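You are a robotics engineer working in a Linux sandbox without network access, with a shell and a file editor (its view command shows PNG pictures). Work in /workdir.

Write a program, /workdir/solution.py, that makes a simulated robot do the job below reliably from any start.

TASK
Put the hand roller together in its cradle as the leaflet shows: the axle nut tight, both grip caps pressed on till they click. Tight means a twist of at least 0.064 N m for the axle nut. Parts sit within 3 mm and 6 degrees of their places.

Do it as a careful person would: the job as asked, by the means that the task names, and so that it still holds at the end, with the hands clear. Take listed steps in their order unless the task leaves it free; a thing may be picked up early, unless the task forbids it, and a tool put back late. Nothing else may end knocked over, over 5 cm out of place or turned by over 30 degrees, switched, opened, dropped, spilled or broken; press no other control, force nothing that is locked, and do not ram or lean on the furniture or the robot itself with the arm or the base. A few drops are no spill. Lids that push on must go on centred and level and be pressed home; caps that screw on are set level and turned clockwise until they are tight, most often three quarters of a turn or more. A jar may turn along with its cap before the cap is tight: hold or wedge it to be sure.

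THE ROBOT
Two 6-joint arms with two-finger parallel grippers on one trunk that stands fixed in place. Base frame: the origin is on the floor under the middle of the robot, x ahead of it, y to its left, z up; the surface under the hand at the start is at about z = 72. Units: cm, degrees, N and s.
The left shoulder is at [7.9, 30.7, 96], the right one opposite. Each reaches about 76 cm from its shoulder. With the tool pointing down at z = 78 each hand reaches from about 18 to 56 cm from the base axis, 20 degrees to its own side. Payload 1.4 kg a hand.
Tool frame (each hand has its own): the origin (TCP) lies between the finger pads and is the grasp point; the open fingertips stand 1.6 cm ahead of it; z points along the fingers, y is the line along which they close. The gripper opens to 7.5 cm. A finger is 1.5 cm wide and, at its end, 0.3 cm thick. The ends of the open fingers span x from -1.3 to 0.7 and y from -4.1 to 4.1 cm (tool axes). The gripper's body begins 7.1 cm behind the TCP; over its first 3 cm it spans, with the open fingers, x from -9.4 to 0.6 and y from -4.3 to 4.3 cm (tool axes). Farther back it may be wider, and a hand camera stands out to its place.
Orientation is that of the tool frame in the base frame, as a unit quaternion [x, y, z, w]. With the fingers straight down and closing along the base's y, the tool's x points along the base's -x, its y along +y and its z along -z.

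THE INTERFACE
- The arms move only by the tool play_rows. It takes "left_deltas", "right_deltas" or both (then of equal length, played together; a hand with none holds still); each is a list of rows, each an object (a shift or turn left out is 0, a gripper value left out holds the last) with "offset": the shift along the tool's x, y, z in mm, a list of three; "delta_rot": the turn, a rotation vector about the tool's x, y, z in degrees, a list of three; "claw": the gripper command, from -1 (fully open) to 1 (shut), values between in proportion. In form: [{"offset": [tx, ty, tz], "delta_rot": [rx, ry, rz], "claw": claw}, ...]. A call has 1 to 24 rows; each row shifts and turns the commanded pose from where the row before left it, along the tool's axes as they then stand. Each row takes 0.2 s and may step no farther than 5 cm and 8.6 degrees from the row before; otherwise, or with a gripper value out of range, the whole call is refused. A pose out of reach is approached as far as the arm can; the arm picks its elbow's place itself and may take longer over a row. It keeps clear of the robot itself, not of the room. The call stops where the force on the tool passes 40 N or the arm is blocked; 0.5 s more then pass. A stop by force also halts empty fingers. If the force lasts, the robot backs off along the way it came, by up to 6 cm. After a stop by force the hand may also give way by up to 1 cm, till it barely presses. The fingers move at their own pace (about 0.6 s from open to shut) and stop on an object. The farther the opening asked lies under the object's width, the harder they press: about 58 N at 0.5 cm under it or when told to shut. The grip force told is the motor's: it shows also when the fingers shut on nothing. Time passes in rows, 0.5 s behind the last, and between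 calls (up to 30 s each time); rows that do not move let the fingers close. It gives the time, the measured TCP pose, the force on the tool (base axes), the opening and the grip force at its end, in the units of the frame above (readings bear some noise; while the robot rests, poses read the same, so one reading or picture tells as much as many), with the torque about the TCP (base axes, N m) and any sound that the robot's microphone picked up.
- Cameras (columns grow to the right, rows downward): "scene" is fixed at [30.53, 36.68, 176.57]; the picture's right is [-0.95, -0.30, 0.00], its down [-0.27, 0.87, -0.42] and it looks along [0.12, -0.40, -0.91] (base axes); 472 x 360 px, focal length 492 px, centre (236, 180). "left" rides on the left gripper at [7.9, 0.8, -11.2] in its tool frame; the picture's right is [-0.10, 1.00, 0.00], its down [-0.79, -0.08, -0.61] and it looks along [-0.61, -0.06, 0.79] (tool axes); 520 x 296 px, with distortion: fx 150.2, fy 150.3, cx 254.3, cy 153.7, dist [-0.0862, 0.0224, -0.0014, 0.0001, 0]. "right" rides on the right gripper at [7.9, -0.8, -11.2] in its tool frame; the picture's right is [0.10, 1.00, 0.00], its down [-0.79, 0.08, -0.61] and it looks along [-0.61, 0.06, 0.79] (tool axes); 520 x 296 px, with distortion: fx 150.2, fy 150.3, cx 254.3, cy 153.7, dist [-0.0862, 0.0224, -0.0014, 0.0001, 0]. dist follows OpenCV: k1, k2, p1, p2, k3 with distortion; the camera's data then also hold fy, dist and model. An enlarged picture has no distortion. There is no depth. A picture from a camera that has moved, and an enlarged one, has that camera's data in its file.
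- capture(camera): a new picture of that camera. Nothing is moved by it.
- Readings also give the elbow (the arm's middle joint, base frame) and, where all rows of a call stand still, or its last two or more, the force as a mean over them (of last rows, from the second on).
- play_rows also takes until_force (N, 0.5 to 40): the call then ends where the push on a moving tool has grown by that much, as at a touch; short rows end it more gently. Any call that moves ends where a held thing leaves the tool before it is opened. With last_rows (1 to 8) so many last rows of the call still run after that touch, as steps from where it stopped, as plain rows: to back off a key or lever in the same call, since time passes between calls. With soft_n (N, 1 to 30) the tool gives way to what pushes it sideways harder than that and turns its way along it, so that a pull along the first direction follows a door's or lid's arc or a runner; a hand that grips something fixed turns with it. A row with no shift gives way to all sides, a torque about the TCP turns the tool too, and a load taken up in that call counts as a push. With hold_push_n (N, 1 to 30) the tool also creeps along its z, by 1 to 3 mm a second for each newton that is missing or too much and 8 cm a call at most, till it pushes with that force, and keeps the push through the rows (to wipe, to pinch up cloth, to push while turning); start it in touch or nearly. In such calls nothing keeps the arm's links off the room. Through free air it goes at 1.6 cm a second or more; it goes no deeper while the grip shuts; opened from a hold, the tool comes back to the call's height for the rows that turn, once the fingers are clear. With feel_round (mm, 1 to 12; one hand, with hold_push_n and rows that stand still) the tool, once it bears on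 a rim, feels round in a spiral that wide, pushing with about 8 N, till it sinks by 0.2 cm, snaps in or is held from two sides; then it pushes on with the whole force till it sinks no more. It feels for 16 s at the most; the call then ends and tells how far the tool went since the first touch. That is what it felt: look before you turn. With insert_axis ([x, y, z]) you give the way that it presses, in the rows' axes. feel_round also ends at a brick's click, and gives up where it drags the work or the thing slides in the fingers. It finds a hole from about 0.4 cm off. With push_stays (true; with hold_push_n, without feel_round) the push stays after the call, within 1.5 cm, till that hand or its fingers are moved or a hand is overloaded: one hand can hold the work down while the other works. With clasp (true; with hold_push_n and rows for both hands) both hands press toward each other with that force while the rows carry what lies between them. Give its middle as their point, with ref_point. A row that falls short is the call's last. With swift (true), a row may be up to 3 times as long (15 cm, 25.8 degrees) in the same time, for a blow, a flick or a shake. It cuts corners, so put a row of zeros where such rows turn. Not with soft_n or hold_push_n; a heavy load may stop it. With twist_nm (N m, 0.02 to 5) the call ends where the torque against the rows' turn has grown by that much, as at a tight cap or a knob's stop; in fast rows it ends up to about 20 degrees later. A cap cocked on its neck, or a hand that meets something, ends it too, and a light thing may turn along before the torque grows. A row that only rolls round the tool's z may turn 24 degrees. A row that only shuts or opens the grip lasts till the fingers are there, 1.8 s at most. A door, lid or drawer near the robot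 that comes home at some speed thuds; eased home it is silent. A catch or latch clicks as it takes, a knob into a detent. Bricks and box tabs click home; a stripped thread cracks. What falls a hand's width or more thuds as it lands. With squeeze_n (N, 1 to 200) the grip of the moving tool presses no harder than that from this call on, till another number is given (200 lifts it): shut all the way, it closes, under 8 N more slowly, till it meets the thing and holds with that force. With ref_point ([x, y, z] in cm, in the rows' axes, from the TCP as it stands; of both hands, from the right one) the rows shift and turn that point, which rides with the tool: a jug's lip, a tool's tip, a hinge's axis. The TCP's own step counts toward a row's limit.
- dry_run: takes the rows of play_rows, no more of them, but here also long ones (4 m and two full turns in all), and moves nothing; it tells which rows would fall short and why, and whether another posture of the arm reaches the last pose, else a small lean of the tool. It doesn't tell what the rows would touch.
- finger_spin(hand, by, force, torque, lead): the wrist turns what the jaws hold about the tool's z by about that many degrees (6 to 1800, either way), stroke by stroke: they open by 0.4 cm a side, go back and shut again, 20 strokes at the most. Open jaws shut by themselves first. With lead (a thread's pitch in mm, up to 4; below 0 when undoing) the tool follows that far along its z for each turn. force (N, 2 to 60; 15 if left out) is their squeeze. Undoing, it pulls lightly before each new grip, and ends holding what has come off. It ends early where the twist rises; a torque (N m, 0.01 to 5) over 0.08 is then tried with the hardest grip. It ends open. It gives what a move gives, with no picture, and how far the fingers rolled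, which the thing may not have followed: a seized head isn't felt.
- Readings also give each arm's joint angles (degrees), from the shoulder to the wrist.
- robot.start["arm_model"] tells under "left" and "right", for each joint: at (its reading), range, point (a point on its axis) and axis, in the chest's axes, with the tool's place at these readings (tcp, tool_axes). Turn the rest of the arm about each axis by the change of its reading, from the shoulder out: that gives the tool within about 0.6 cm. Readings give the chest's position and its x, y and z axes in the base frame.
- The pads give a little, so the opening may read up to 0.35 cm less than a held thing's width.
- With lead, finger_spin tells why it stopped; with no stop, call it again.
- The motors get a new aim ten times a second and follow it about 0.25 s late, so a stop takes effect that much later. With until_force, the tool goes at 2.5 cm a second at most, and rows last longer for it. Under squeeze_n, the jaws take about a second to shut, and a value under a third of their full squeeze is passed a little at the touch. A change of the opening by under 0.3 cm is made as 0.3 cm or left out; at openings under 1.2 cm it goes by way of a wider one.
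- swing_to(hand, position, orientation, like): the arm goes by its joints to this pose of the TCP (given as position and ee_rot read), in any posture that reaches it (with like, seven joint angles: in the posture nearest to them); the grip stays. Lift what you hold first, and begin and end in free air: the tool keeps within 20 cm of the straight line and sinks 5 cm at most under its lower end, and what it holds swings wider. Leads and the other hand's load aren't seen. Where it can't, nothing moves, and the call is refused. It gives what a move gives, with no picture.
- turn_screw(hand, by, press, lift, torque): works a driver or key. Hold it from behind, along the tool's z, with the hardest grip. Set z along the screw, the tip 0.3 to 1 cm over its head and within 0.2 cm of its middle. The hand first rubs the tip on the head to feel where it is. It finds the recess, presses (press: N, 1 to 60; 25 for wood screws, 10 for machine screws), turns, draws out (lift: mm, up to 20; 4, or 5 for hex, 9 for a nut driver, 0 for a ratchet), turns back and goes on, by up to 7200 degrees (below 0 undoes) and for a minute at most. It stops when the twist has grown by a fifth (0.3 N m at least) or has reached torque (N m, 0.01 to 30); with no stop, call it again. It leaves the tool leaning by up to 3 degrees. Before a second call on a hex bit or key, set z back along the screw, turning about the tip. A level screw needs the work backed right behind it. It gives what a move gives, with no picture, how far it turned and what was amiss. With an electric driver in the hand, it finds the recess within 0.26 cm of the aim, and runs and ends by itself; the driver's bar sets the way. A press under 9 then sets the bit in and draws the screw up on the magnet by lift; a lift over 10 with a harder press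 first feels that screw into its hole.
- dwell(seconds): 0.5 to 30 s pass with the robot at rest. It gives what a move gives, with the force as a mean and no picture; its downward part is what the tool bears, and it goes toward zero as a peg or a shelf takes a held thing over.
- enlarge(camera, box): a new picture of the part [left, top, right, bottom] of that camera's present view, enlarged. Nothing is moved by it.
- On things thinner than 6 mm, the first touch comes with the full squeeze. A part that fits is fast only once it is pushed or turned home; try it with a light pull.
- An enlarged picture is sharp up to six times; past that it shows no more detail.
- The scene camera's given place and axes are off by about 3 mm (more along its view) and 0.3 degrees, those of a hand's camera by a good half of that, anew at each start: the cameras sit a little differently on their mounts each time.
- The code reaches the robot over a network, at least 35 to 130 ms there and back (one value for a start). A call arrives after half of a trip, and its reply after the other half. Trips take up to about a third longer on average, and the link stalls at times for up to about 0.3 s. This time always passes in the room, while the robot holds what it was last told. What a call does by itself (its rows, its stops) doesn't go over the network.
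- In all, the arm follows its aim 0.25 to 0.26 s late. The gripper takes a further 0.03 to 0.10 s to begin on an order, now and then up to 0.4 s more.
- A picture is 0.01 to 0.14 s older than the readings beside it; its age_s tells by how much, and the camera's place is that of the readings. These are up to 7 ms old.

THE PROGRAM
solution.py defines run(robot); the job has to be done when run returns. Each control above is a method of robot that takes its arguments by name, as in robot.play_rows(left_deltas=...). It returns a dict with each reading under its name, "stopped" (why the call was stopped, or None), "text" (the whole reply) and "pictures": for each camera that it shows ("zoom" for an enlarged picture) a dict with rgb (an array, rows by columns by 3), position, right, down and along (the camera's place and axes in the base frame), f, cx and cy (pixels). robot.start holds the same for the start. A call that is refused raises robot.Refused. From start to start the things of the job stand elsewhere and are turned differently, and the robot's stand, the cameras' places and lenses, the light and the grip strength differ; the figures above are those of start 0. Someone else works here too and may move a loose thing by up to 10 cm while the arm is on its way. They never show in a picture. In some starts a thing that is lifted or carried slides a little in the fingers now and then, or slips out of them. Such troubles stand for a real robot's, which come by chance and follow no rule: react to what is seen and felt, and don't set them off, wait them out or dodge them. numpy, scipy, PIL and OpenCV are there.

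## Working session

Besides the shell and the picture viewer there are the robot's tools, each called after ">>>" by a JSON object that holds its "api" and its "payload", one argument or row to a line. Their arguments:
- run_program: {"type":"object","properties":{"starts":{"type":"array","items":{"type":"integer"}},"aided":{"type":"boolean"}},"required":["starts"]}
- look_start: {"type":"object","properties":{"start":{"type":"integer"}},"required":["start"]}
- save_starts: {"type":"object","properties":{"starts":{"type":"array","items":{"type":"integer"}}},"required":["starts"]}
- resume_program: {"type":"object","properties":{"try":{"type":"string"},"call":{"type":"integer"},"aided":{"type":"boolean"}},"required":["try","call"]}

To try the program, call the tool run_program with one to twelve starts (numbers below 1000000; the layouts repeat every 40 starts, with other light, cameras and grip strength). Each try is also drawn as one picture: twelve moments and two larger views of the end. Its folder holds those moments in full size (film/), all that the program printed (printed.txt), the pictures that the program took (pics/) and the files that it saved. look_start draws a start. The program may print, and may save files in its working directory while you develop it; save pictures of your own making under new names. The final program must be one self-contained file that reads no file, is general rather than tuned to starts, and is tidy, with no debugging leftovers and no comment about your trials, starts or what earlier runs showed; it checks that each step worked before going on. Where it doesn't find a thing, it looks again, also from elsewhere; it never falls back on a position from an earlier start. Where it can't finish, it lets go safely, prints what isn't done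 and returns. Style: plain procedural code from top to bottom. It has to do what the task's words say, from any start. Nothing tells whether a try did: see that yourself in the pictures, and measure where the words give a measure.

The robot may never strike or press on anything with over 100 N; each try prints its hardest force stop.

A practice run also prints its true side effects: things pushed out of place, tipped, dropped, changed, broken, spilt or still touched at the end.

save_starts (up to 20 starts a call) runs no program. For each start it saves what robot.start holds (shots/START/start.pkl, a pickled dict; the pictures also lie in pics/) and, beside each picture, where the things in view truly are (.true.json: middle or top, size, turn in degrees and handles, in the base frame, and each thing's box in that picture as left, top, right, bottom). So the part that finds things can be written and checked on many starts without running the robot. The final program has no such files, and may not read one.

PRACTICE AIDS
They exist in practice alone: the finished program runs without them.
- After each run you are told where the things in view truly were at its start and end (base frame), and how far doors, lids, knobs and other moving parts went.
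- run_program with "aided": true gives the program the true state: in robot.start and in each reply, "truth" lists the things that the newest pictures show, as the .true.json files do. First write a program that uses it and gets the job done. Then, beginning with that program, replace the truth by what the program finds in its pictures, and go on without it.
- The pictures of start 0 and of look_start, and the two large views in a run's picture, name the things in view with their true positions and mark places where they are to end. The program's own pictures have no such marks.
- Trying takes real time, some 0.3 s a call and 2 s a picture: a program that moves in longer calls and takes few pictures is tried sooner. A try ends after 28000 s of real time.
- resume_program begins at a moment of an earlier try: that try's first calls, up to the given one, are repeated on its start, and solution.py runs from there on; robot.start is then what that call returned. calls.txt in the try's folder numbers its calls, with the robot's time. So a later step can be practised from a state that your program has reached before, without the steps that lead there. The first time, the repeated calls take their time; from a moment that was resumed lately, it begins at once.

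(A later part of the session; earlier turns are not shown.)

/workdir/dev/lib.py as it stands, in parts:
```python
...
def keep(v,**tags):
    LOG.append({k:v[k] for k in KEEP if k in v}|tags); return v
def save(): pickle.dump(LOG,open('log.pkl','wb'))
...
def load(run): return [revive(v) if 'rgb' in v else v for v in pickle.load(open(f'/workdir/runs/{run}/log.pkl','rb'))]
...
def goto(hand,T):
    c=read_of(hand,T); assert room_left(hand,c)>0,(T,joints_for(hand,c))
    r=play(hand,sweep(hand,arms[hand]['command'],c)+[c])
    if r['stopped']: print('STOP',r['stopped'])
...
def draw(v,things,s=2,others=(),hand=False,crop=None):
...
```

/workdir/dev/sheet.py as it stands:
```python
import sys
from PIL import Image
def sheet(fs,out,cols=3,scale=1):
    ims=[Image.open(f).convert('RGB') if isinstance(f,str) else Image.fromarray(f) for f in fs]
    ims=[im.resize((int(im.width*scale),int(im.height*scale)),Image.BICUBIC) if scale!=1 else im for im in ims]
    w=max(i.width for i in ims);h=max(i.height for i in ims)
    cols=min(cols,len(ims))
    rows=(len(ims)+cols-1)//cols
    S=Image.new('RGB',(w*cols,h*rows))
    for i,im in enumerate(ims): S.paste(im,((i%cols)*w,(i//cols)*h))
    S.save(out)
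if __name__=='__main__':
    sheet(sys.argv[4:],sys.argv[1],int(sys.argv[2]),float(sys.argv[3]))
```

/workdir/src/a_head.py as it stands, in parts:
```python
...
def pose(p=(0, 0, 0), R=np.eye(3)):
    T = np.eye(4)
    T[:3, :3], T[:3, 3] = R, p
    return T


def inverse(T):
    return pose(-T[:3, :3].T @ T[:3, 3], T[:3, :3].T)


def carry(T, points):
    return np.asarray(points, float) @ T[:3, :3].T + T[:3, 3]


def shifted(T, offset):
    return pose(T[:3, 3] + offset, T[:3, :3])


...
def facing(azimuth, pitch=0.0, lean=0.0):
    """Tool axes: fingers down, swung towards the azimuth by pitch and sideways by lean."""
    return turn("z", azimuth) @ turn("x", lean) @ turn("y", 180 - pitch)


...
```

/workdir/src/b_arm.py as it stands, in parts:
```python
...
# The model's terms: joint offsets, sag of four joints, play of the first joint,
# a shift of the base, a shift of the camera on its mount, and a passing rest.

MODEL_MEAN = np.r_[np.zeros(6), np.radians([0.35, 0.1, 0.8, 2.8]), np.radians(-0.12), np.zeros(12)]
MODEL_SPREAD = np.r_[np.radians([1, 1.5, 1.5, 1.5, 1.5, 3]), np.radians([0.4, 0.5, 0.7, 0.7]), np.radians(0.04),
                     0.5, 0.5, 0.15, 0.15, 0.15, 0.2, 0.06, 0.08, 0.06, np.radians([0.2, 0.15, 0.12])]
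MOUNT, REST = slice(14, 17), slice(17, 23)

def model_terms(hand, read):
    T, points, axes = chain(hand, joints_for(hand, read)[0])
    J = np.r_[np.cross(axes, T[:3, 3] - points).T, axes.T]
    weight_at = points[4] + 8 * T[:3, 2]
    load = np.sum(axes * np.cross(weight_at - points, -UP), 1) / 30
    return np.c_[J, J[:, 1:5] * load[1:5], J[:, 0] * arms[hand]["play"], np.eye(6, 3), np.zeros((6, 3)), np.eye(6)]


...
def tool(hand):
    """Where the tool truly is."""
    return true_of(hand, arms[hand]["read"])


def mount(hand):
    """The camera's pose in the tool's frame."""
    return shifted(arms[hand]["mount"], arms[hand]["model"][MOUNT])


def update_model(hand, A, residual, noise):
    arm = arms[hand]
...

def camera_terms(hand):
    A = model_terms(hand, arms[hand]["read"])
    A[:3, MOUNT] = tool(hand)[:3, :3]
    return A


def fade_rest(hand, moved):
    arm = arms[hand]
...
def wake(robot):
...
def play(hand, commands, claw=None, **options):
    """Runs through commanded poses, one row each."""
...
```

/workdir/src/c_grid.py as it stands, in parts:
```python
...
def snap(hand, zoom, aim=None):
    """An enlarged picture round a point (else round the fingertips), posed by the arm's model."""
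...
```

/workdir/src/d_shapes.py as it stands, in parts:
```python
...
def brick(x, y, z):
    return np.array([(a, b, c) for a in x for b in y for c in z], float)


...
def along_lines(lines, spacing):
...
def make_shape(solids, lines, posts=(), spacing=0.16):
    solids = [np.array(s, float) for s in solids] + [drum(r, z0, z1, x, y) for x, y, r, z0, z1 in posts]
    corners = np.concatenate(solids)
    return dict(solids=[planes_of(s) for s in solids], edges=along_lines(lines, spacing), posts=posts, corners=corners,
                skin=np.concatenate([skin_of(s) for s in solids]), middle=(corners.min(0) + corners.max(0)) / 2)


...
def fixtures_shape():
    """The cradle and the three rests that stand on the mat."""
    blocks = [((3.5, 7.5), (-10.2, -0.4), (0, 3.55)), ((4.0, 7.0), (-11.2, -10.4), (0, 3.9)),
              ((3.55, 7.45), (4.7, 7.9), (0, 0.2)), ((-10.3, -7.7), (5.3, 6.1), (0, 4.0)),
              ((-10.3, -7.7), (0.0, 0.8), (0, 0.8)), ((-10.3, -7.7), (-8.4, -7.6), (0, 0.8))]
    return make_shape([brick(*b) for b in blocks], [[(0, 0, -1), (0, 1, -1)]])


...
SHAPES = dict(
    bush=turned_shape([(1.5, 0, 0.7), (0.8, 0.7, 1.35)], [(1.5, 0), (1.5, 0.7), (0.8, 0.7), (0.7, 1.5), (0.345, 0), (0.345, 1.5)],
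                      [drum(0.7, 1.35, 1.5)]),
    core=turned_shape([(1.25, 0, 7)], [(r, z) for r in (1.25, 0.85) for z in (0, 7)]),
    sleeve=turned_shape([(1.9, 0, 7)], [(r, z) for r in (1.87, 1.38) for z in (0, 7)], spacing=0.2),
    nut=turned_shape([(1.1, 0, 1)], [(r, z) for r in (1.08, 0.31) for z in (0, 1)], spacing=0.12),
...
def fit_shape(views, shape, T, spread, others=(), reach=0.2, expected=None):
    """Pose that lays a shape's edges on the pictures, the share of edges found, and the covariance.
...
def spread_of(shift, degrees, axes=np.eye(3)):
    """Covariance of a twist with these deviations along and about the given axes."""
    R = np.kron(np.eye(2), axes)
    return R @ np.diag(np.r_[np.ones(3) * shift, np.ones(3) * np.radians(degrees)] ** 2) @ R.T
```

```bash
cd /workdir; python3 - <<'E'
import re
p='src/b_arm.py'; s=open(p).read()
s=s.replace("""# a shift of the base, a shift of the camera on its mount, and a passing rest.""","""# a shift of the base, and a rest that fades as the arm moves on.""")
s=s.replace("np.radians(-0.12), np.zeros(12)]","np.radians(-0.12), np.zeros(9)]")
s=s.replace("0.5, 0.5, 0.15, 0.15, 0.15, 0.2, 0.06, 0.08, 0.06,","0.5, 0.5, 0.15, 0.06, 0.08, 0.06,")
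s=s.replace("MOUNT, REST = slice(14, 17), slice(17, 23)","REST = slice(14, 20)")
s=s.replace("np.eye(6, 3), np.zeros((6, 3)), np.eye(6)]","np.eye(6, 3), np.eye(6)]")
s=s.replace('''def mount(hand):
    """The camera's pose in the tool's frame."""
    return shifted(arms[hand]["mount"], arms[hand]["model"][MOUNT])


''','')
s=s.replace('''def camera_terms(hand):
    A = model_terms(hand, arms[hand]["read"])
    A[:3, MOUNT] = tool(hand)[:3, :3]
    return A


''','')
open(p,'w').write(s)
p='src/c_grid.py'; s=open(p).read()
s=s.replace('mount(hand)','arms[hand]["mount"]').replace('camera_terms(hand)','model_terms(hand, arms[hand]["read"])')
s=s.replace('T = tool(hand) @ arms[hand]["mount"]\n    aim','T = tool(hand) @ arm["mount"]\n    aim')
open(p,'w').write(s)
E
cat > dev/t1.py <<'E'
from lib import *
def tips_shape(width):
    y=width/2
    lines=[[(-3.0,y,-0.45),(-0.65,y,1.6),(0.45,y,1.6)],[(0.55,y+0.17,1.6),(0.55,y+0.72,-1.2)],[(0.55,y,1.6),(0.55,y+.17,1.6)]]
    lines=[np.array(l)*[1,s,1] for l in lines for s in (1,-1)]
    return make_shape([brick((0,1),(0,1),(-30,-29))],lines)
L=load('008_start1')
ims=[]
for v in L:
    if v['tag'] in('own','axle_w','pins_w','nut_w','grip_w','cap_w') and v['width']>7:
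        sh=tips_shape(v['width']); w={k:x for k,x in v.items() if k!='width'}
        T,share,cov=fit_shape([w],sh|dict(middle=np.zeros(3)),v['tool'],spread_of(0.2,0.001),reach=0.25)
        print(v['tag'],v['hand'],(inverse(v['tool'])@T)[:3,3]*10,share,np.sqrt(np.diag(cov))[:3]*10)
        if v['tag']=='own': ims.append(draw(w,[(sh,T)],s=3)[:600])
sheet(ims,'/workdir/pics/a.png',1)
E
cd dev; python3 t1.py
```

```text
axle_w left [ 1.62 -0.9  -3.09] 0.8813559322033898 [0.24 0.12 0.35]
axle_w left [ 1.17  0.17 -3.39] 0.8305084745762712 [0.12 0.24 0.33]
axle_w left [ 1.32  0.43 -3.26] 0.923728813559322 [0.23 0.11 0.34]
pins_w left [ 1.63  0.47 -3.35] 0.8813559322033898 [0.23 0.09 0.33]
pins_w left [ 1.52  0.11 -3.59] 0.9067796610169492 [0.14 0.22 0.34]
grip_w right [ 0.44  0.15 -2.33] 0.8728813559322034 [0.28 0.1  0.4 ]
grip_w right [ 0.71  0.2  -3.33] 0.8983050847457628 [0.12 0.09 0.44]
nut_w right [ 0.93  0.46 -4.22] 0.8050847457627118 [0.3  0.1  0.39]
nut_w right [ 0.41  0.2  -3.6 ] 0.8728813559322034 [0.13 0.09 0.44]
cap_w right [ 2.34  0.37 -3.07] 0.8983050847457628 [0.24 0.08 0.33]
cap_w right [ 2.3   0.28 -3.37] 0.9067796610169492 [0.12 0.08 0.37]
own left [ 1.18  0.33 -2.18] 0.6694915254237288 [0.1  0.05 0.28]
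```

View /workdir/pics/a.png

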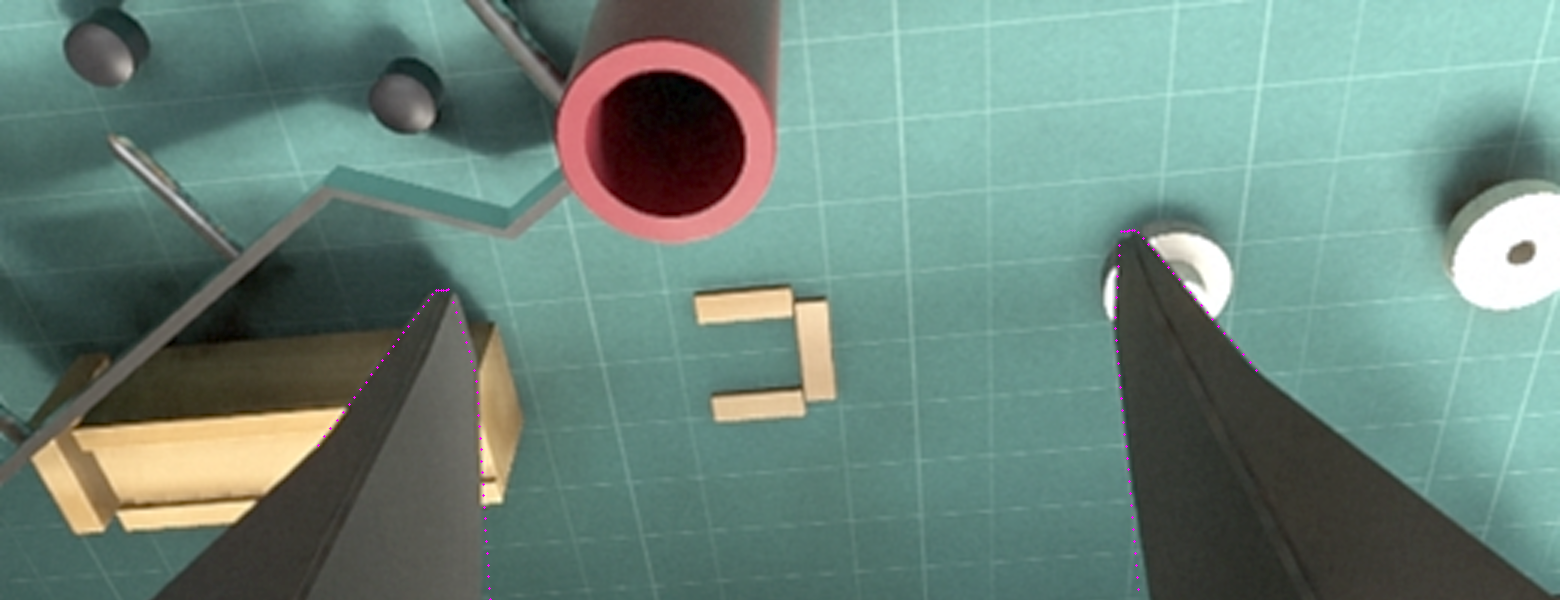

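```bash
cd /workdir; sed -i 's/m=mount(hand)/m=arms[hand]["mount"]/' dev/*.py; cat > solution.py <<'E'
import sys; sys.path.insert(0,'/workdir/dev')
from lib import *
def run(robot):
    wake(robot)
    for hand,s in zip(HANDS,(1,-1)):
        goto(hand,pose([36,22*s,17],facing(0,0)))
        for c in (-1,-0.2,0.5):
            play(hand,[arms[hand]['command']]*4,claw=c)
            keep(snap(hand,3.2,carry(tool(hand),[0,0,0.5])),tag='own',claw=c)
    save()
E
```

```text
(no output)
```

>>> {"api": "run_program", "payload": {
  "starts": [0,1,2,4,5,10,13,14,15,17,41,44]
}}

```text
start 0: the program ran to its end; ended at 14 s after 14 calls; force stops 0; side effects: none; picture: runs/011_start0/film.png
truly, at the start (base frame, cm): nylon bush middle [53.5, 6.0, 73.3], turned 41.0 degrees; roller core middle [40.7, 21.5, 76.1], turned 45.0 degrees; rubber sleeve middle [47.7, -2.5, 76.1], turned 124.0 degrees; nylon bush middle [56.0, 27.0, 73.3], turned 90.0 degrees; wooden grip middle [50.3, -21.5, 73.7], turned -63.0 degrees; side arm middle [38.5, 9.7, 74.3], turned -117.0 degrees; axle nut middle [40.7, -32.5, 73.1], turned 5.0 degrees; grip cap middle [40.9, -14.3, 73.2], turned 121.0 degrees; grip cap middle [48.6, -29.5, 73.2], turned -132.0 degrees; project board middle [52.5, 3.0, 74.3], turned -90.0 degrees; roller frame middle [58.0, 1.3, 77.7], turned -90.0 degrees
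truly, at the end (base frame, cm): nylon bush middle [53.5, 6.0, 73.3], turned 41.0 degrees; roller core middle [40.7, 21.5, 76.1], turned 45.0 degrees; rubber sleeve middle [47.7, -2.5, 76.1], turned 124.0 degrees; nylon bush middle [56.0, 27.0, 73.3], turned 90.0 degrees; wooden grip middle [50.3, -21.5, 73.7], turned -63.0 degrees; side arm middle [38.5, 9.7, 74.3], turned -117.0 degrees; axle nut middle [40.7, -32.5, 73.1], turned 5.0 degrees; grip cap middle [40.9, -14.3, 73.2], turned 121.0 degrees; grip cap middle [48.6, -29.5, 73.2], turned -132.0 degrees; project board middle [52.5, 3.0, 74.3], turned -90.0 degrees; roller frame middle [58.0, 1.3, 77.7], turned -90.0 degrees

start 1: the program ran to its end; ended at 14 s after 14 calls; force stops 0; side effects: none; picture: runs/011_start1/film.png
truly, at the start (base frame, cm): nylon bush middle [51.7, 24.2, 73.3], turned 124.0 degrees; roller core middle [32.5, 14.5, 76.1], turned -86.0 degrees; rubber sleeve middle [44.0, 13.7, 76.1], turned -171.0 degrees; nylon bush middle [51.0, 32.0, 73.3], turned 90.0 degrees; wooden grip middle [42.4, -18.8, 73.7], turned 99.0 degrees; side arm middle [31.3, -3.3, 74.3], turned -76.0 degrees; axle nut middle [45.3, -28.3, 73.1], turned 90.0 degrees; grip cap middle [43.5, 1.1, 73.2], turned 73.0 degrees; grip cap middle [45.2, 7.2, 73.2], turned 141.0 degrees; project board middle [47.5, 8.0, 74.3], turned -90.0 degrees; roller frame middle [53.0, 6.3, 77.7], turned -90.0 degrees
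truly, at the end (base frame, cm): nylon bush middle [51.7, 24.2, 73.3], turned 124.0 degrees; roller core middle [32.5, 14.5, 76.1], turned -86.0 degrees; rubber sleeve middle [44.0, 13.7, 76.1], turned -171.0 degrees; nylon bush middle [51.0, 32.0, 73.3], turned 90.0 degrees; wooden grip middle [42.4, -18.8, 73.7], turned 99.0 degrees; side arm middle [31.3, -3.3, 74.3], turned -76.0 degrees; axle nut middle [45.3, -28.3, 73.1], turned 90.0 degrees; grip cap middle [43.5, 1.1, 73.2], turned 73.0 degrees; grip cap middle [45.2, 7.2, 73.2], turned 141.0 degrees; project board middle [47.5, 8.0, 74.3], turned -90.0 degrees; roller frame middle [53.0, 6.3, 77.7], turned -90.0 degrees; hand roller leaflet middle [78.3, 19.2, 85.3], turned -81.0 degrees

start 2: the program ran to its end; ended at 14 s after 14 calls; force stops 0; side effects: none; picture: runs/011_start2/film.png
truly, at the start (base frame, cm): nylon bush middle [23.6, 23.3, 73.3], turned -141.0 degrees; roller core middle [27.6, 1.0, 76.1], turned -138.0 degrees; rubber sleeve middle [26.1, 15.2, 76.1], turned -99.0 degrees; nylon bush middle [41.0, 27.0, 73.3], turned 90.0 degrees; wooden grip middle [35.7, 8.9, 73.7], turned 143.0 degrees; side arm middle [39.4, 37.2, 74.3], turned 35.0 degrees; axle nut middle [21.3, -12.4, 73.1], turned 157.0 degrees; grip cap middle [37.6, -11.6, 73.2], turned 136.0 degrees; grip cap middle [35.9, -19.2, 73.2], turned 135.0 degrees; roller frame middle [43.0, 1.3, 77.7], turned -90.0 degrees; project board middle [37.5, 3.0, 74.3], turned -90.0 degrees; hand roller leaflet middle [70.5, 10.2, 85.3], turned -100.0 degrees
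truly, at the end (base frame, cm): nylon bush middle [23.6, 23.3, 73.3], turned -141.0 degrees; roller core middle [27.6, 1.0, 76.1], turned -138.0 degrees; rubber sleeve middle [26.1, 15.2, 76.1], turned -99.0 degrees; nylon bush middle [41.0, 27.0, 73.3], turned 90.0 degrees; wooden grip middle [35.7, 8.9, 73.7], turned 143.0 degrees; side arm middle [39.4, 37.2, 74.3], turned 35.0 degrees; axle nut middle [21.3, -12.4, 73.1], turned 157.0 degrees; grip cap middle [37.6, -11.6, 73.2], turned 136.0 degrees; grip cap middle [35.9, -19.2, 73.2], turned 135.0 degrees; roller frame middle [43.0, 1.3, 77.7], turned -90.0 degrees; project board middle [37.5, 3.0, 74.3], turned -90.0 degrees; hand roller leaflet middle [70.5, 10.2, 85.3], turned -100.0 degrees

start 4: the program ran to its end; ended at 13 s after 14 calls; force stops 0; side effects: none; picture: runs/011_start4/film.png
truly, at the start (base frame, cm): nylon bush middle [50.9, 24.4, 73.3], turned 94.0 degrees; roller core middle [49.3, 45.1, 76.1], turned -128.0 degrees; rubber sleeve middle [45.5, 28.8, 76.1], turned -174.0 degrees; nylon bush middle [51.0, 37.0, 73.3], turned 90.0 degrees; wooden grip middle [49.2, -17.4, 73.7], turned -32.0 degrees; side arm middle [39.4, 15.7, 74.9], turned 39.0 degrees; axle nut middle [49.4, 18.5, 73.1], turned -99.0 degrees; grip cap middle [48.8, 3.1, 73.2], turned 9.0 degrees; grip cap middle [34.1, -9.5, 73.2], turned 38.0 degrees; project board middle [47.5, 13.0, 74.3], turned -90.0 degrees; roller frame middle [53.0, 11.3, 77.7], turned -90.0 degrees
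truly, at the end (base frame, cm): nylon bush middle [50.9, 24.4, 73.3], turned 94.0 degrees; roller core middle [49.3, 45.1, 76.1], turned -128.0 degrees; rubber sleeve middle [45.5, 28.8, 76.1], turned -174.0 degrees; nylon bush middle [51.0, 37.0, 73.3], turned 90.0 degrees; wooden grip middle [49.2, -17.4, 73.7], turned -32.0 degrees; side arm middle [39.4, 15.7, 74.9], turned 39.0 degrees; axle nut middle [49.4, 18.5, 73.1], turned -99.0 degrees; grip cap middle [48.8, 3.1, 73.2], turned 9.0 degrees; grip cap middle [34.1, -9.5, 73.2], turned 38.0 degrees; project board middle [47.5, 13.0, 74.3], turned -90.0 degrees; roller frame middle [53.0, 11.3, 77.7], turned -90.0 degrees; hand roller leaflet middle [79.6, 17.5, 85.3], turned -91.0 degrees

start 5: the program ran to its end; ended at 14 s after 14 calls; force stops 0; side effects: none; picture: runs/011_start5/film.png
truly, at the start (base frame, cm): nylon bush middle [34.5, 6.3, 73.3], turned 73.0 degrees; roller core middle [39.1, 19.3, 76.1], turned 86.0 degrees; rubber sleeve middle [30.1, 36.4, 76.1], turned 29.0 degrees; nylon bush middle [41.0, 27.0, 73.3], turned 90.0 degrees; wooden grip middle [25.0, -15.3, 73.7], turned -68.0 degrees; side arm middle [30.4, 17.8, 74.3], turned -126.0 degrees; axle nut middle [41.2, -31.7, 73.1], turned -38.0 degrees; grip cap middle [30.1, -29.0, 73.2], turned -38.0 degrees; grip cap middle [37.1, -24.8, 73.2], turned -19.0 degrees; roller frame middle [43.0, 1.3, 77.7], turned -90.0 degrees; project board middle [37.5, 3.0, 74.3], turned -90.0 degrees; hand roller leaflet middle [69.7, 0.4, 85.3], turned -85.0 degrees
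truly, at the end (base frame, cm): nylon bush middle [34.5, 6.3, 73.3], turned 73.0 degrees; roller core middle [39.1, 19.3, 76.1], turned 86.0 degrees; rubber sleeve middle [30.1, 36.4, 76.1], turned 29.0 degrees; nylon bush middle [41.0, 27.0, 73.3], turned 90.0 degrees; wooden grip middle [25.0, -15.3, 73.7], turned -68.0 degrees; side arm middle [30.4, 17.8, 74.3], turned -126.0 degrees; axle nut middle [41.2, -31.7, 73.1], turned -38.0 degrees; grip cap middle [30.1, -29.0, 73.2], turned -38.0 degrees; grip cap middle [37.1, -24.8, 73.2], turned -19.0 degrees; roller frame middle [43.0, 1.3, 77.7], turned -90.0 degrees; project board middle [37.5, 3.0, 74.3], turned -90.0 degrees; hand roller leaflet middle [69.7, 0.4, 85.3], turned -85.0 degrees

start 10: the program ran to its end; ended at 13 s after 14 calls; force stops 0; side effects: none; picture: runs/011_start10/film.png
truly, at the start (base frame, cm): nylon bush middle [26.9, -12.7, 73.3], turned 176.0 degrees; roller core middle [26.1, 16.7, 76.1], turned -127.0 degrees; rubber sleeve middle [35.5, -7.3, 76.1], turned -88.0 degrees; nylon bush middle [46.0, 22.0, 73.3], turned 90.0 degrees; wooden grip middle [42.0, -7.1, 73.7], turned 73.0 degrees; side arm middle [36.8, 8.8, 74.3], turned 100.0 degrees; axle nut middle [35.3, -35.1, 73.1], turned -65.0 degrees; grip cap middle [29.7, -8.8, 73.2], turned 140.0 degrees; grip cap middle [30.0, -26.2, 73.2], turned 178.0 degrees; project board middle [42.5, -2.0, 74.3], turned -90.0 degrees; roller frame middle [48.0, -3.7, 77.7], turned -90.0 degrees
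truly, at the end (base frame, cm): nylon bush middle [26.9, -12.7, 73.3], turned 176.0 degrees; roller core middle [26.1, 16.7, 76.1], turned -127.0 degrees; rubber sleeve middle [35.5, -7.3, 76.1], turned -88.0 degrees; nylon bush middle [46.0, 22.0, 73.3], turned 90.0 degrees; wooden grip middle [42.0, -7.1, 73.7], turned 73.0 degrees; side arm middle [36.8, 8.8, 74.3], turned 100.0 degrees; axle nut middle [35.3, -35.1, 73.1], turned -65.0 degrees; grip cap middle [29.7, -8.8, 73.2], turned 140.0 degrees; grip cap middle [30.0, -26.2, 73.2], turned 178.0 degrees; roller frame middle [48.0, -3.7, 77.7], turned -90.0 degrees; project board middle [42.5, -2.0, 74.3], turned -90.0 degrees; hand roller leaflet middle [75.5, 6.2, 85.3], turned -82.0 degrees

start 13: the program ran to its end; ended at 14 s after 14 calls; force stops 0; side effects: none; picture: runs/011_start13/film.png
truly, at the start (base frame, cm): nylon bush middle [30.4, -13.7, 73.2], turned -66.0 degrees; roller core middle [47.6, 4.6, 76.1], turned 98.0 degrees; rubber sleeve middle [49.1, 25.7, 76.1], turned -158.0 degrees; nylon bush middle [51.0, 17.0, 73.3], turned 90.0 degrees; wooden grip middle [47.4, -19.4, 73.7], turned -114.0 degrees; side arm middle [39.1, -15.1, 75.1], turned 80.0 degrees; axle nut middle [47.4, -9.4, 73.1], turned -152.0 degrees; grip cap middle [51.3, 3.3, 73.2], turned 12.0 degrees; grip cap middle [44.7, -29.7, 73.2], turned -16.0 degrees; project board middle [47.5, -7.0, 74.3], turned -90.0 degrees; roller frame middle [53.0, -8.7, 77.7], turned -90.0 degrees
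truly, at the end (base frame, cm): nylon bush middle [30.4, -13.7, 73.2], turned -66.0 degrees; roller core middle [47.6, 4.6, 76.1], turned 98.0 degrees; rubber sleeve middle [49.1, 25.7, 76.1], turned -158.0 degrees; nylon bush middle [51.0, 17.0, 73.3], turned 90.0 degrees; wooden grip middle [47.4, -19.4, 73.7], turned -114.0 degrees; side arm middle [39.1, -15.1, 75.1], turned 80.0 degrees; axle nut middle [47.4, -9.4, 73.1], turned -152.0 degrees; grip cap middle [51.3, 3.3, 73.2], turned 12.0 degrees; grip cap middle [44.7, -29.7, 73.2], turned -16.0 degrees; project board middle [47.5, -7.0, 74.3], turned -90.0 degrees; roller frame middle [53.0, -8.7, 77.7], turned -90.0 degrees

start 14: the program ran to its end; ended at 13 s after 14 calls; force stops 0; side effects: none; picture: runs/011_start14/film.png
truly, at the start (base frame, cm): nylon bush middle [45.6, 9.8, 73.3], turned 149.0 degrees; roller core middle [27.6, -4.6, 76.1], turned -9.0 degrees; rubber sleeve middle [34.4, 11.3, 76.1], turned -171.0 degrees; nylon bush middle [46.0, 22.0, 73.3], turned 90.0 degrees; wooden grip middle [28.7, -16.4, 73.7], turned -7.0 degrees; side arm middle [33.5, -2.7, 75.1], turned -90.0 degrees; axle nut middle [43.3, -11.8, 73.1], turned -144.0 degrees; grip cap middle [23.9, -26.9, 72.6], turned -116.0 degrees; grip cap middle [43.8, -5.5, 73.2], turned -64.0 degrees; roller frame middle [48.0, -3.7, 77.7], turned -90.0 degrees; project board middle [42.5, -2.0, 74.3], turned -90.0 degrees
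truly, at the end (base frame, cm): nylon bush middle [45.6, 9.8, 73.3], turned 149.0 degrees; roller core middle [27.6, -4.6, 76.1], turned -9.0 degrees; rubber sleeve middle [34.4, 11.3, 76.1], turned -171.0 degrees; nylon bush middle [46.0, 22.0, 73.3], turned 90.0 degrees; wooden grip middle [28.7, -16.4, 73.7], turned -7.0 degrees; side arm middle [33.5, -2.7, 75.1], turned -90.0 degrees; axle nut middle [43.3, -11.8, 73.1], turned -144.0 degrees; grip cap middle [23.9, -26.9, 72.6], turned -116.0 degrees; grip cap middle [43.8, -5.5, 73.2], turned -64.0 degrees; roller frame middle [48.0, -3.7, 77.7], turned -90.0 degrees; project board middle [42.5, -2.0, 74.3], turned -90.0 degrees; hand roller leaflet middle [74.7, -6.5, 85.3], turned -92.0 degrees

start 15: the program ran to its end; ended at 13 s after 14 calls; force stops 0; side effects: none; picture: runs/011_start15/film.png
truly, at the start (base frame, cm): nylon bush middle [39.8, -14.8, 73.3], turned -109.0 degrees; roller core middle [26.6, -6.6, 76.1], turned -87.0 degrees; rubber sleeve middle [45.7, 32.3, 76.1], turned -128.0 degrees; nylon bush middle [46.0, 22.0, 73.3], turned 90.0 degrees; wooden grip middle [46.0, -26.0, 73.7], turned -82.0 degrees; side arm middle [39.0, 9.8, 74.3], turned -91.0 degrees; axle nut middle [41.3, -34.3, 73.1], turned -154.0 degrees; grip cap middle [41.1, -29.4, 73.2], turned 144.0 degrees; grip cap middle [28.2, 2.8, 73.2], turned 40.0 degrees; project board middle [42.5, -2.0, 74.3], turned -90.0 degrees; roller frame middle [48.0, -3.7, 77.7], turned -90.0 degrees
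truly, at the end (base frame, cm): nylon bush middle [39.8, -14.8, 73.3], turned -109.0 degrees; roller core middle [26.6, -6.6, 76.1], turned -87.0 degrees; rubber sleeve middle [45.7, 32.3, 76.1], turned -128.0 degrees; nylon bush middle [46.0, 22.0, 73.3], turned 90.0 degrees; wooden grip middle [46.0, -26.0, 73.7], turned -82.0 degrees; side arm middle [39.0, 9.8, 74.3], turned -91.0 degrees; axle nut middle [41.3, -34.3, 73.1], turned -154.0 degrees; grip cap middle [41.1, -29.4, 73.2], turned 144.0 degrees; grip cap middle [28.2, 2.8, 73.2], turned 40.0 degrees; roller frame middle [48.0, -3.7, 77.7], turned -90.0 degrees; project board middle [42.5, -2.0, 74.3], turned -90.0 degrees; hand roller leaflet middle [74.6, 5.2, 85.3], turned -87.0 degrees

start 17: the program ran to its end; ended at 14 s after 14 calls; force stops 0; side effects: none; picture: runs/011_start17/film.png
truly, at the start (base frame, cm): nylon bush middle [30.5, 26.5, 73.2], turned 130.0 degrees; roller core middle [34.4, 19.7, 76.1], turned 47.0 degrees; rubber sleeve middle [46.3, 2.6, 76.1], turned 35.0 degrees; nylon bush middle [51.0, 37.0, 73.3], turned 90.0 degrees; wooden grip middle [43.9, -11.4, 73.7], turned 89.0 degrees; side arm middle [42.1, 42.0, 74.3], turned -97.0 degrees; axle nut middle [32.5, -14.1, 73.1], turned -90.0 degrees; grip cap middle [36.8, -21.6, 73.2], turned 106.0 degrees; grip cap middle [30.2, 9.3, 72.7], turned -84.0 degrees; project board middle [47.5, 13.0, 74.3], turned -90.0 degrees; roller frame middle [53.0, 11.3, 77.7], turned -90.0 degrees
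truly, at the end (base frame, cm): nylon bush middle [30.5, 26.5, 73.2], turned 130.0 degrees; roller core middle [34.4, 19.7, 76.1], turned 47.0 degrees; rubber sleeve middle [46.3, 2.6, 76.1], turned 35.0 degrees; nylon bush middle [51.0, 37.0, 73.3], turned 90.0 degrees; wooden grip middle [43.9, -11.4, 73.7], turned 89.0 degrees; side arm middle [42.1, 42.0, 74.3], turned -97.0 degrees; axle nut middle [32.5, -14.1, 73.1], turned -90.0 degrees; grip cap middle [36.8, -21.6, 73.2], turned 106.0 degrees; grip cap middle [30.2, 9.3, 72.7], turned -84.0 degrees; project board middle [47.5, 13.0, 74.3], turned -90.0 degrees; roller frame middle [53.0, 11.3, 77.7], turned -90.0 degrees; hand roller leaflet middle [77.7, 24.1, 85.3], turned -91.0 degrees

start 41: the program ran to its end; ended at 13 s after 14 calls; force stops 0; side effects: none; picture: runs/011_start41/film.png
truly, at the start (base frame, cm): nylon bush middle [51.7, 24.2, 73.3], turned 124.0 degrees; roller core middle [32.5, 14.5, 76.1], turned -86.0 degrees; rubber sleeve middle [44.0, 13.7, 76.1], turned -171.0 degrees; nylon bush middle [51.0, 32.0, 73.3], turned 90.0 degrees; wooden grip middle [42.4, -18.8, 73.7], turned 99.0 degrees; side arm middle [31.3, -3.3, 74.3], turned -76.0 degrees; axle nut middle [45.3, -28.3, 73.1], turned 90.0 degrees; grip cap middle [43.5, 1.1, 73.2], turned 73.0 degrees; grip cap middle [45.2, 7.2, 73.2], turned 141.0 degrees; project board middle [47.5, 8.0, 74.3], turned -90.0 degrees; roller frame middle [53.0, 6.3, 77.7], turned -90.0 degrees
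truly, at the end (base frame, cm): nylon bush middle [51.7, 24.2, 73.3], turned 124.0 degrees; roller core middle [32.5, 14.5, 76.1], turned -86.0 degrees; rubber sleeve middle [44.0, 13.7, 76.1], turned -171.0 degrees; nylon bush middle [51.0, 32.0, 73.3], turned 90.0 degrees; wooden grip middle [42.4, -18.8, 73.7], turned 99.0 degrees; side arm middle [31.3, -3.3, 74.3], turned -76.0 degrees; axle nut middle [45.3, -28.3, 73.1], turned 90.0 degrees; grip cap middle [43.5, 1.1, 73.2], turned 73.0 degrees; grip cap middle [45.2, 7.2, 73.2], turned 141.0 degrees; project board middle [47.5, 8.0, 74.3], turned -90.0 degrees; roller frame middle [53.0, 6.3, 77.7], turned -90.0 degrees; hand roller leaflet middle [78.3, 19.2, 85.3], turned -81.0 degrees

start 44: the program ran to its end; ended at 14 s after 14 calls; force stops 0; side effects: none; picture: runs/011_start44/film.png
truly, at the start (base frame, cm): nylon bush middle [50.9, 24.4, 73.3], turned 94.0 degrees; roller core middle [49.3, 45.1, 76.1], turned -128.0 degrees; rubber sleeve middle [45.5, 28.8, 76.1], turned -174.0 degrees; nylon bush middle [51.0, 37.0, 73.3], turned 90.0 degrees; wooden grip middle [49.2, -17.4, 73.7], turned -32.0 degrees; side arm middle [39.4, 15.7, 74.9], turned 39.0 degrees; axle nut middle [49.4, 18.5, 73.1], turned -99.0 degrees; grip cap middle [48.8, 3.1, 73.2], turned 9.0 degrees; grip cap middle [34.1, -9.5, 73.2], turned 38.0 degrees; project board middle [47.5, 13.0, 74.3], turned -90.0 degrees; roller frame middle [53.0, 11.3, 77.7], turned -90.0 degrees
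truly, at the end (base frame, cm): nylon bush middle [50.9, 24.4, 73.3], turned 94.0 degrees; roller core middle [49.3, 45.1, 76.1], turned -128.0 degrees; rubber sleeve middle [45.5, 28.8, 76.1], turned -174.0 degrees; nylon bush middle [51.0, 37.0, 73.3], turned 90.0 degrees; wooden grip middle [49.2, -17.4, 73.7], turned -32.0 degrees; side arm middle [39.4, 15.7, 74.9], turned 39.0 degrees; axle nut middle [49.4, 18.5, 73.1], turned -99.0 degrees; grip cap middle [48.8, 3.1, 73.2], turned 9.0 degrees; grip cap middle [34.1, -9.5, 73.2], turned 38.0 degrees; project board middle [47.5, 13.0, 74.3], turned -90.0 degrees; roller frame middle [53.0, 11.3, 77.7], turned -90.0 degrees; hand roller leaflet middle [79.6, 17.5, 85.3], turned -91.0 degrees
```

```bash
cd /workdir; cat > dev/t1.py <<'E'
from lib import *
import os
def tips_shape(width,g):
    y=width/2
    lines=[[(-2.6,y+g[0],-0.1),(-0.65,y+g[1],1.6),(0.4,y+g[1],1.6)],[(0.55,y+g[2],1.55),(0.55,y+g[3],-0.9)],[(g[4],y+g[1],1.6),(g[4],y+g[2],1.6)]]
    lines=[np.array(l)*[1,s,1] for l in lines for s in (1,-1)]
    sh=dict(solids=[],edges=along_lines(lines,0.12),posts=(),middle=np.zeros(3)); return sh
V=[(r,v) for r in sorted(os.listdir('/workdir/runs')) if r.startswith('011') for v in load(r)]
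def fits(g):
    out=[]
    for r,v in V:
        w={k:x for k,x in v.items() if k!='width'}
        sh=tips_shape(v['width'],g)
        T,share,cov=fit_shape([w],sh,v['tool'],spread_of(0.3,0.001),reach=0.3)
        out.append(np.r_[(inverse(v['tool'])@T)[:3,3]*10,share])
    return np.array(out).reshape(-1,3,4)
print([v['width'] for r,v in V[:3]])
for d in (0,0.03,0.06,0.09):
    g=np.array([0,0,0.17,0.66,0.55])+[d,d,d,d,0]
    o=fits(g); print(d); print(np.median(o,0),o.std(0)[0],(o[:,0]-o[:,1]).std(0))
E
cd dev; python3 t1.py
```

```text
[7.49, 4.48, 1.9]
0
[[ 1.27  0.16 -2.55  0.74]
 [ 1.64  0.17 -3.22  0.83]
 [ 2.97  0.05 -4.1   0.85]] [1.36 0.95 2.71 0.16] [1.31 0.52 3.48 0.14]
0.03
[[ 0.69  0.22 -1.75  0.75]
 [ 0.83  0.2  -1.86  0.84]
 [ 0.93  0.24 -0.34  0.87]] [1.43 1.03 2.21 0.13] [1.1  0.62 3.01 0.08]
0.06
[[ 0.21  0.24 -0.66  0.76]
 [-0.06  0.22 -0.22  0.85]
 [-0.82  0.33  3.1   0.87]] [1.39 1.03 1.84 0.12] [0.88 0.46 1.6  0.08]
0.09
[[-0.02  0.26 -0.12  0.77]
 [-1.06  0.28  1.48  0.86]
 [-2.88  0.34  6.92  0.88]] [1.35 1.29 1.54 0.09] [1.44 0.47 2.04 0.11]
```

```bash
cd /workdir; python3 - <<'E'
p='src/d_shapes.py'; s=open(p).read()
s=s.replace('''    blocks = [((3.5, 7.5), (-10.2, -0.4), (0, 3.55)), ((4.0, 7.0), (-11.2, -10.4), (0, 3.9)),
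              ((3.55, 7.45), (4.7, 7.9), (0, 0.2)), ((-10.3, -7.7), (5.3, 6.1), (0, 4.0)),
              ((-10.3, -7.7), (0.0, 0.8), (0, 0.8)), ((-10.3, -7.7), (-8.4, -7.6), (0, 0.8))]''','''    blocks = [((3.7, 7.3), (-10.25, -0.4), (0, 3.45)), ((4.0, 7.0), (-11.4, -10.6), (0, 3.9)),
              ((3.55, 7.45), (4.7, 7.95), (0, 0.27)), ((-10.3, -7.7), (5.3, 6.1), (0, 4.0)),
              ((-10.3, -7.7), (0.0, 0.8), (0, 0.8)), ((-10.3, -7.7), (-8.4, -7.6), (0, 0.8))]''')
s=s.replace('''    return make_shape([brick(*b) for b in blocks], [[(0, 0, -1), (0, 1, -1)]])''','''    return make_shape([brick(*b) for b in blocks], [brick(x, y, z[1:])[[0, 1, 3, 2, 0]] for x, y, z in blocks])''')
s+='''

def calibrate_mount(hand):
    """Finds where the camera truly sits on the hand from the outline of the half-open fingers."""
    view = snap(hand, 3.2, carry(tool(hand), [0, 0, 0.5]))
    y = view.pop("width") / 2 + 0.04
    lines = [[(-2.55, y, -0.24), (-0.6, y, 1.46), (0.45, y, 1.46)], [(0.6, y, 1.46), (0.6, y + 0.17, 1.46)],
             [(0.6, y + 0.17, 1.41), (0.6, y + 0.66, -1.04)]]
    tips = dict(solids=[], posts=(), middle=np.zeros(3),
                edges=along_lines([np.array(line) * [1, side, 1] for line in lines for side in (1, -1)], 0.12))
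    T, share, _ = fit_shape([view], tips, view["tool"], spread_of(0.15, 0.001), reach=0.3)
    if share > 0.6:
        arms[hand]["mount"] = inverse(T) @ view["T"]
    return share > 0.6
'''
open(p,'w').write(s)
E
cat > dev/t1.py <<'E'
from lib import *
L=load('008_start1')
ims=[]
for v in L:
    if v['tag'] in('pins','pins_w','boot','arm_w','top_w'): ims.append(draw(v,[('fixtures',np.eye(4))],s=2))
sheet(ims[:6],'/workdir/pics/a.png',2,0.75)
print({k:(len(s['skin']),len(s['edges'][0]),sum(map(len,s['solids']))) for k,s in SHAPES.items()})
E
cd dev; python3 t1.py
```

```text
{'bush': (169, 230, 78), 'core': (434, 184, 26), 'sleeve': (618, 222, 26), 'nut': (66, 164, 26), 'cap': (56, 116, 52), 'grip': (582, 256, 30), 'arm': (323, 486, 55), 'frame': (595, 412, 133), 'fixtures': (1460, 460, 36)}
```

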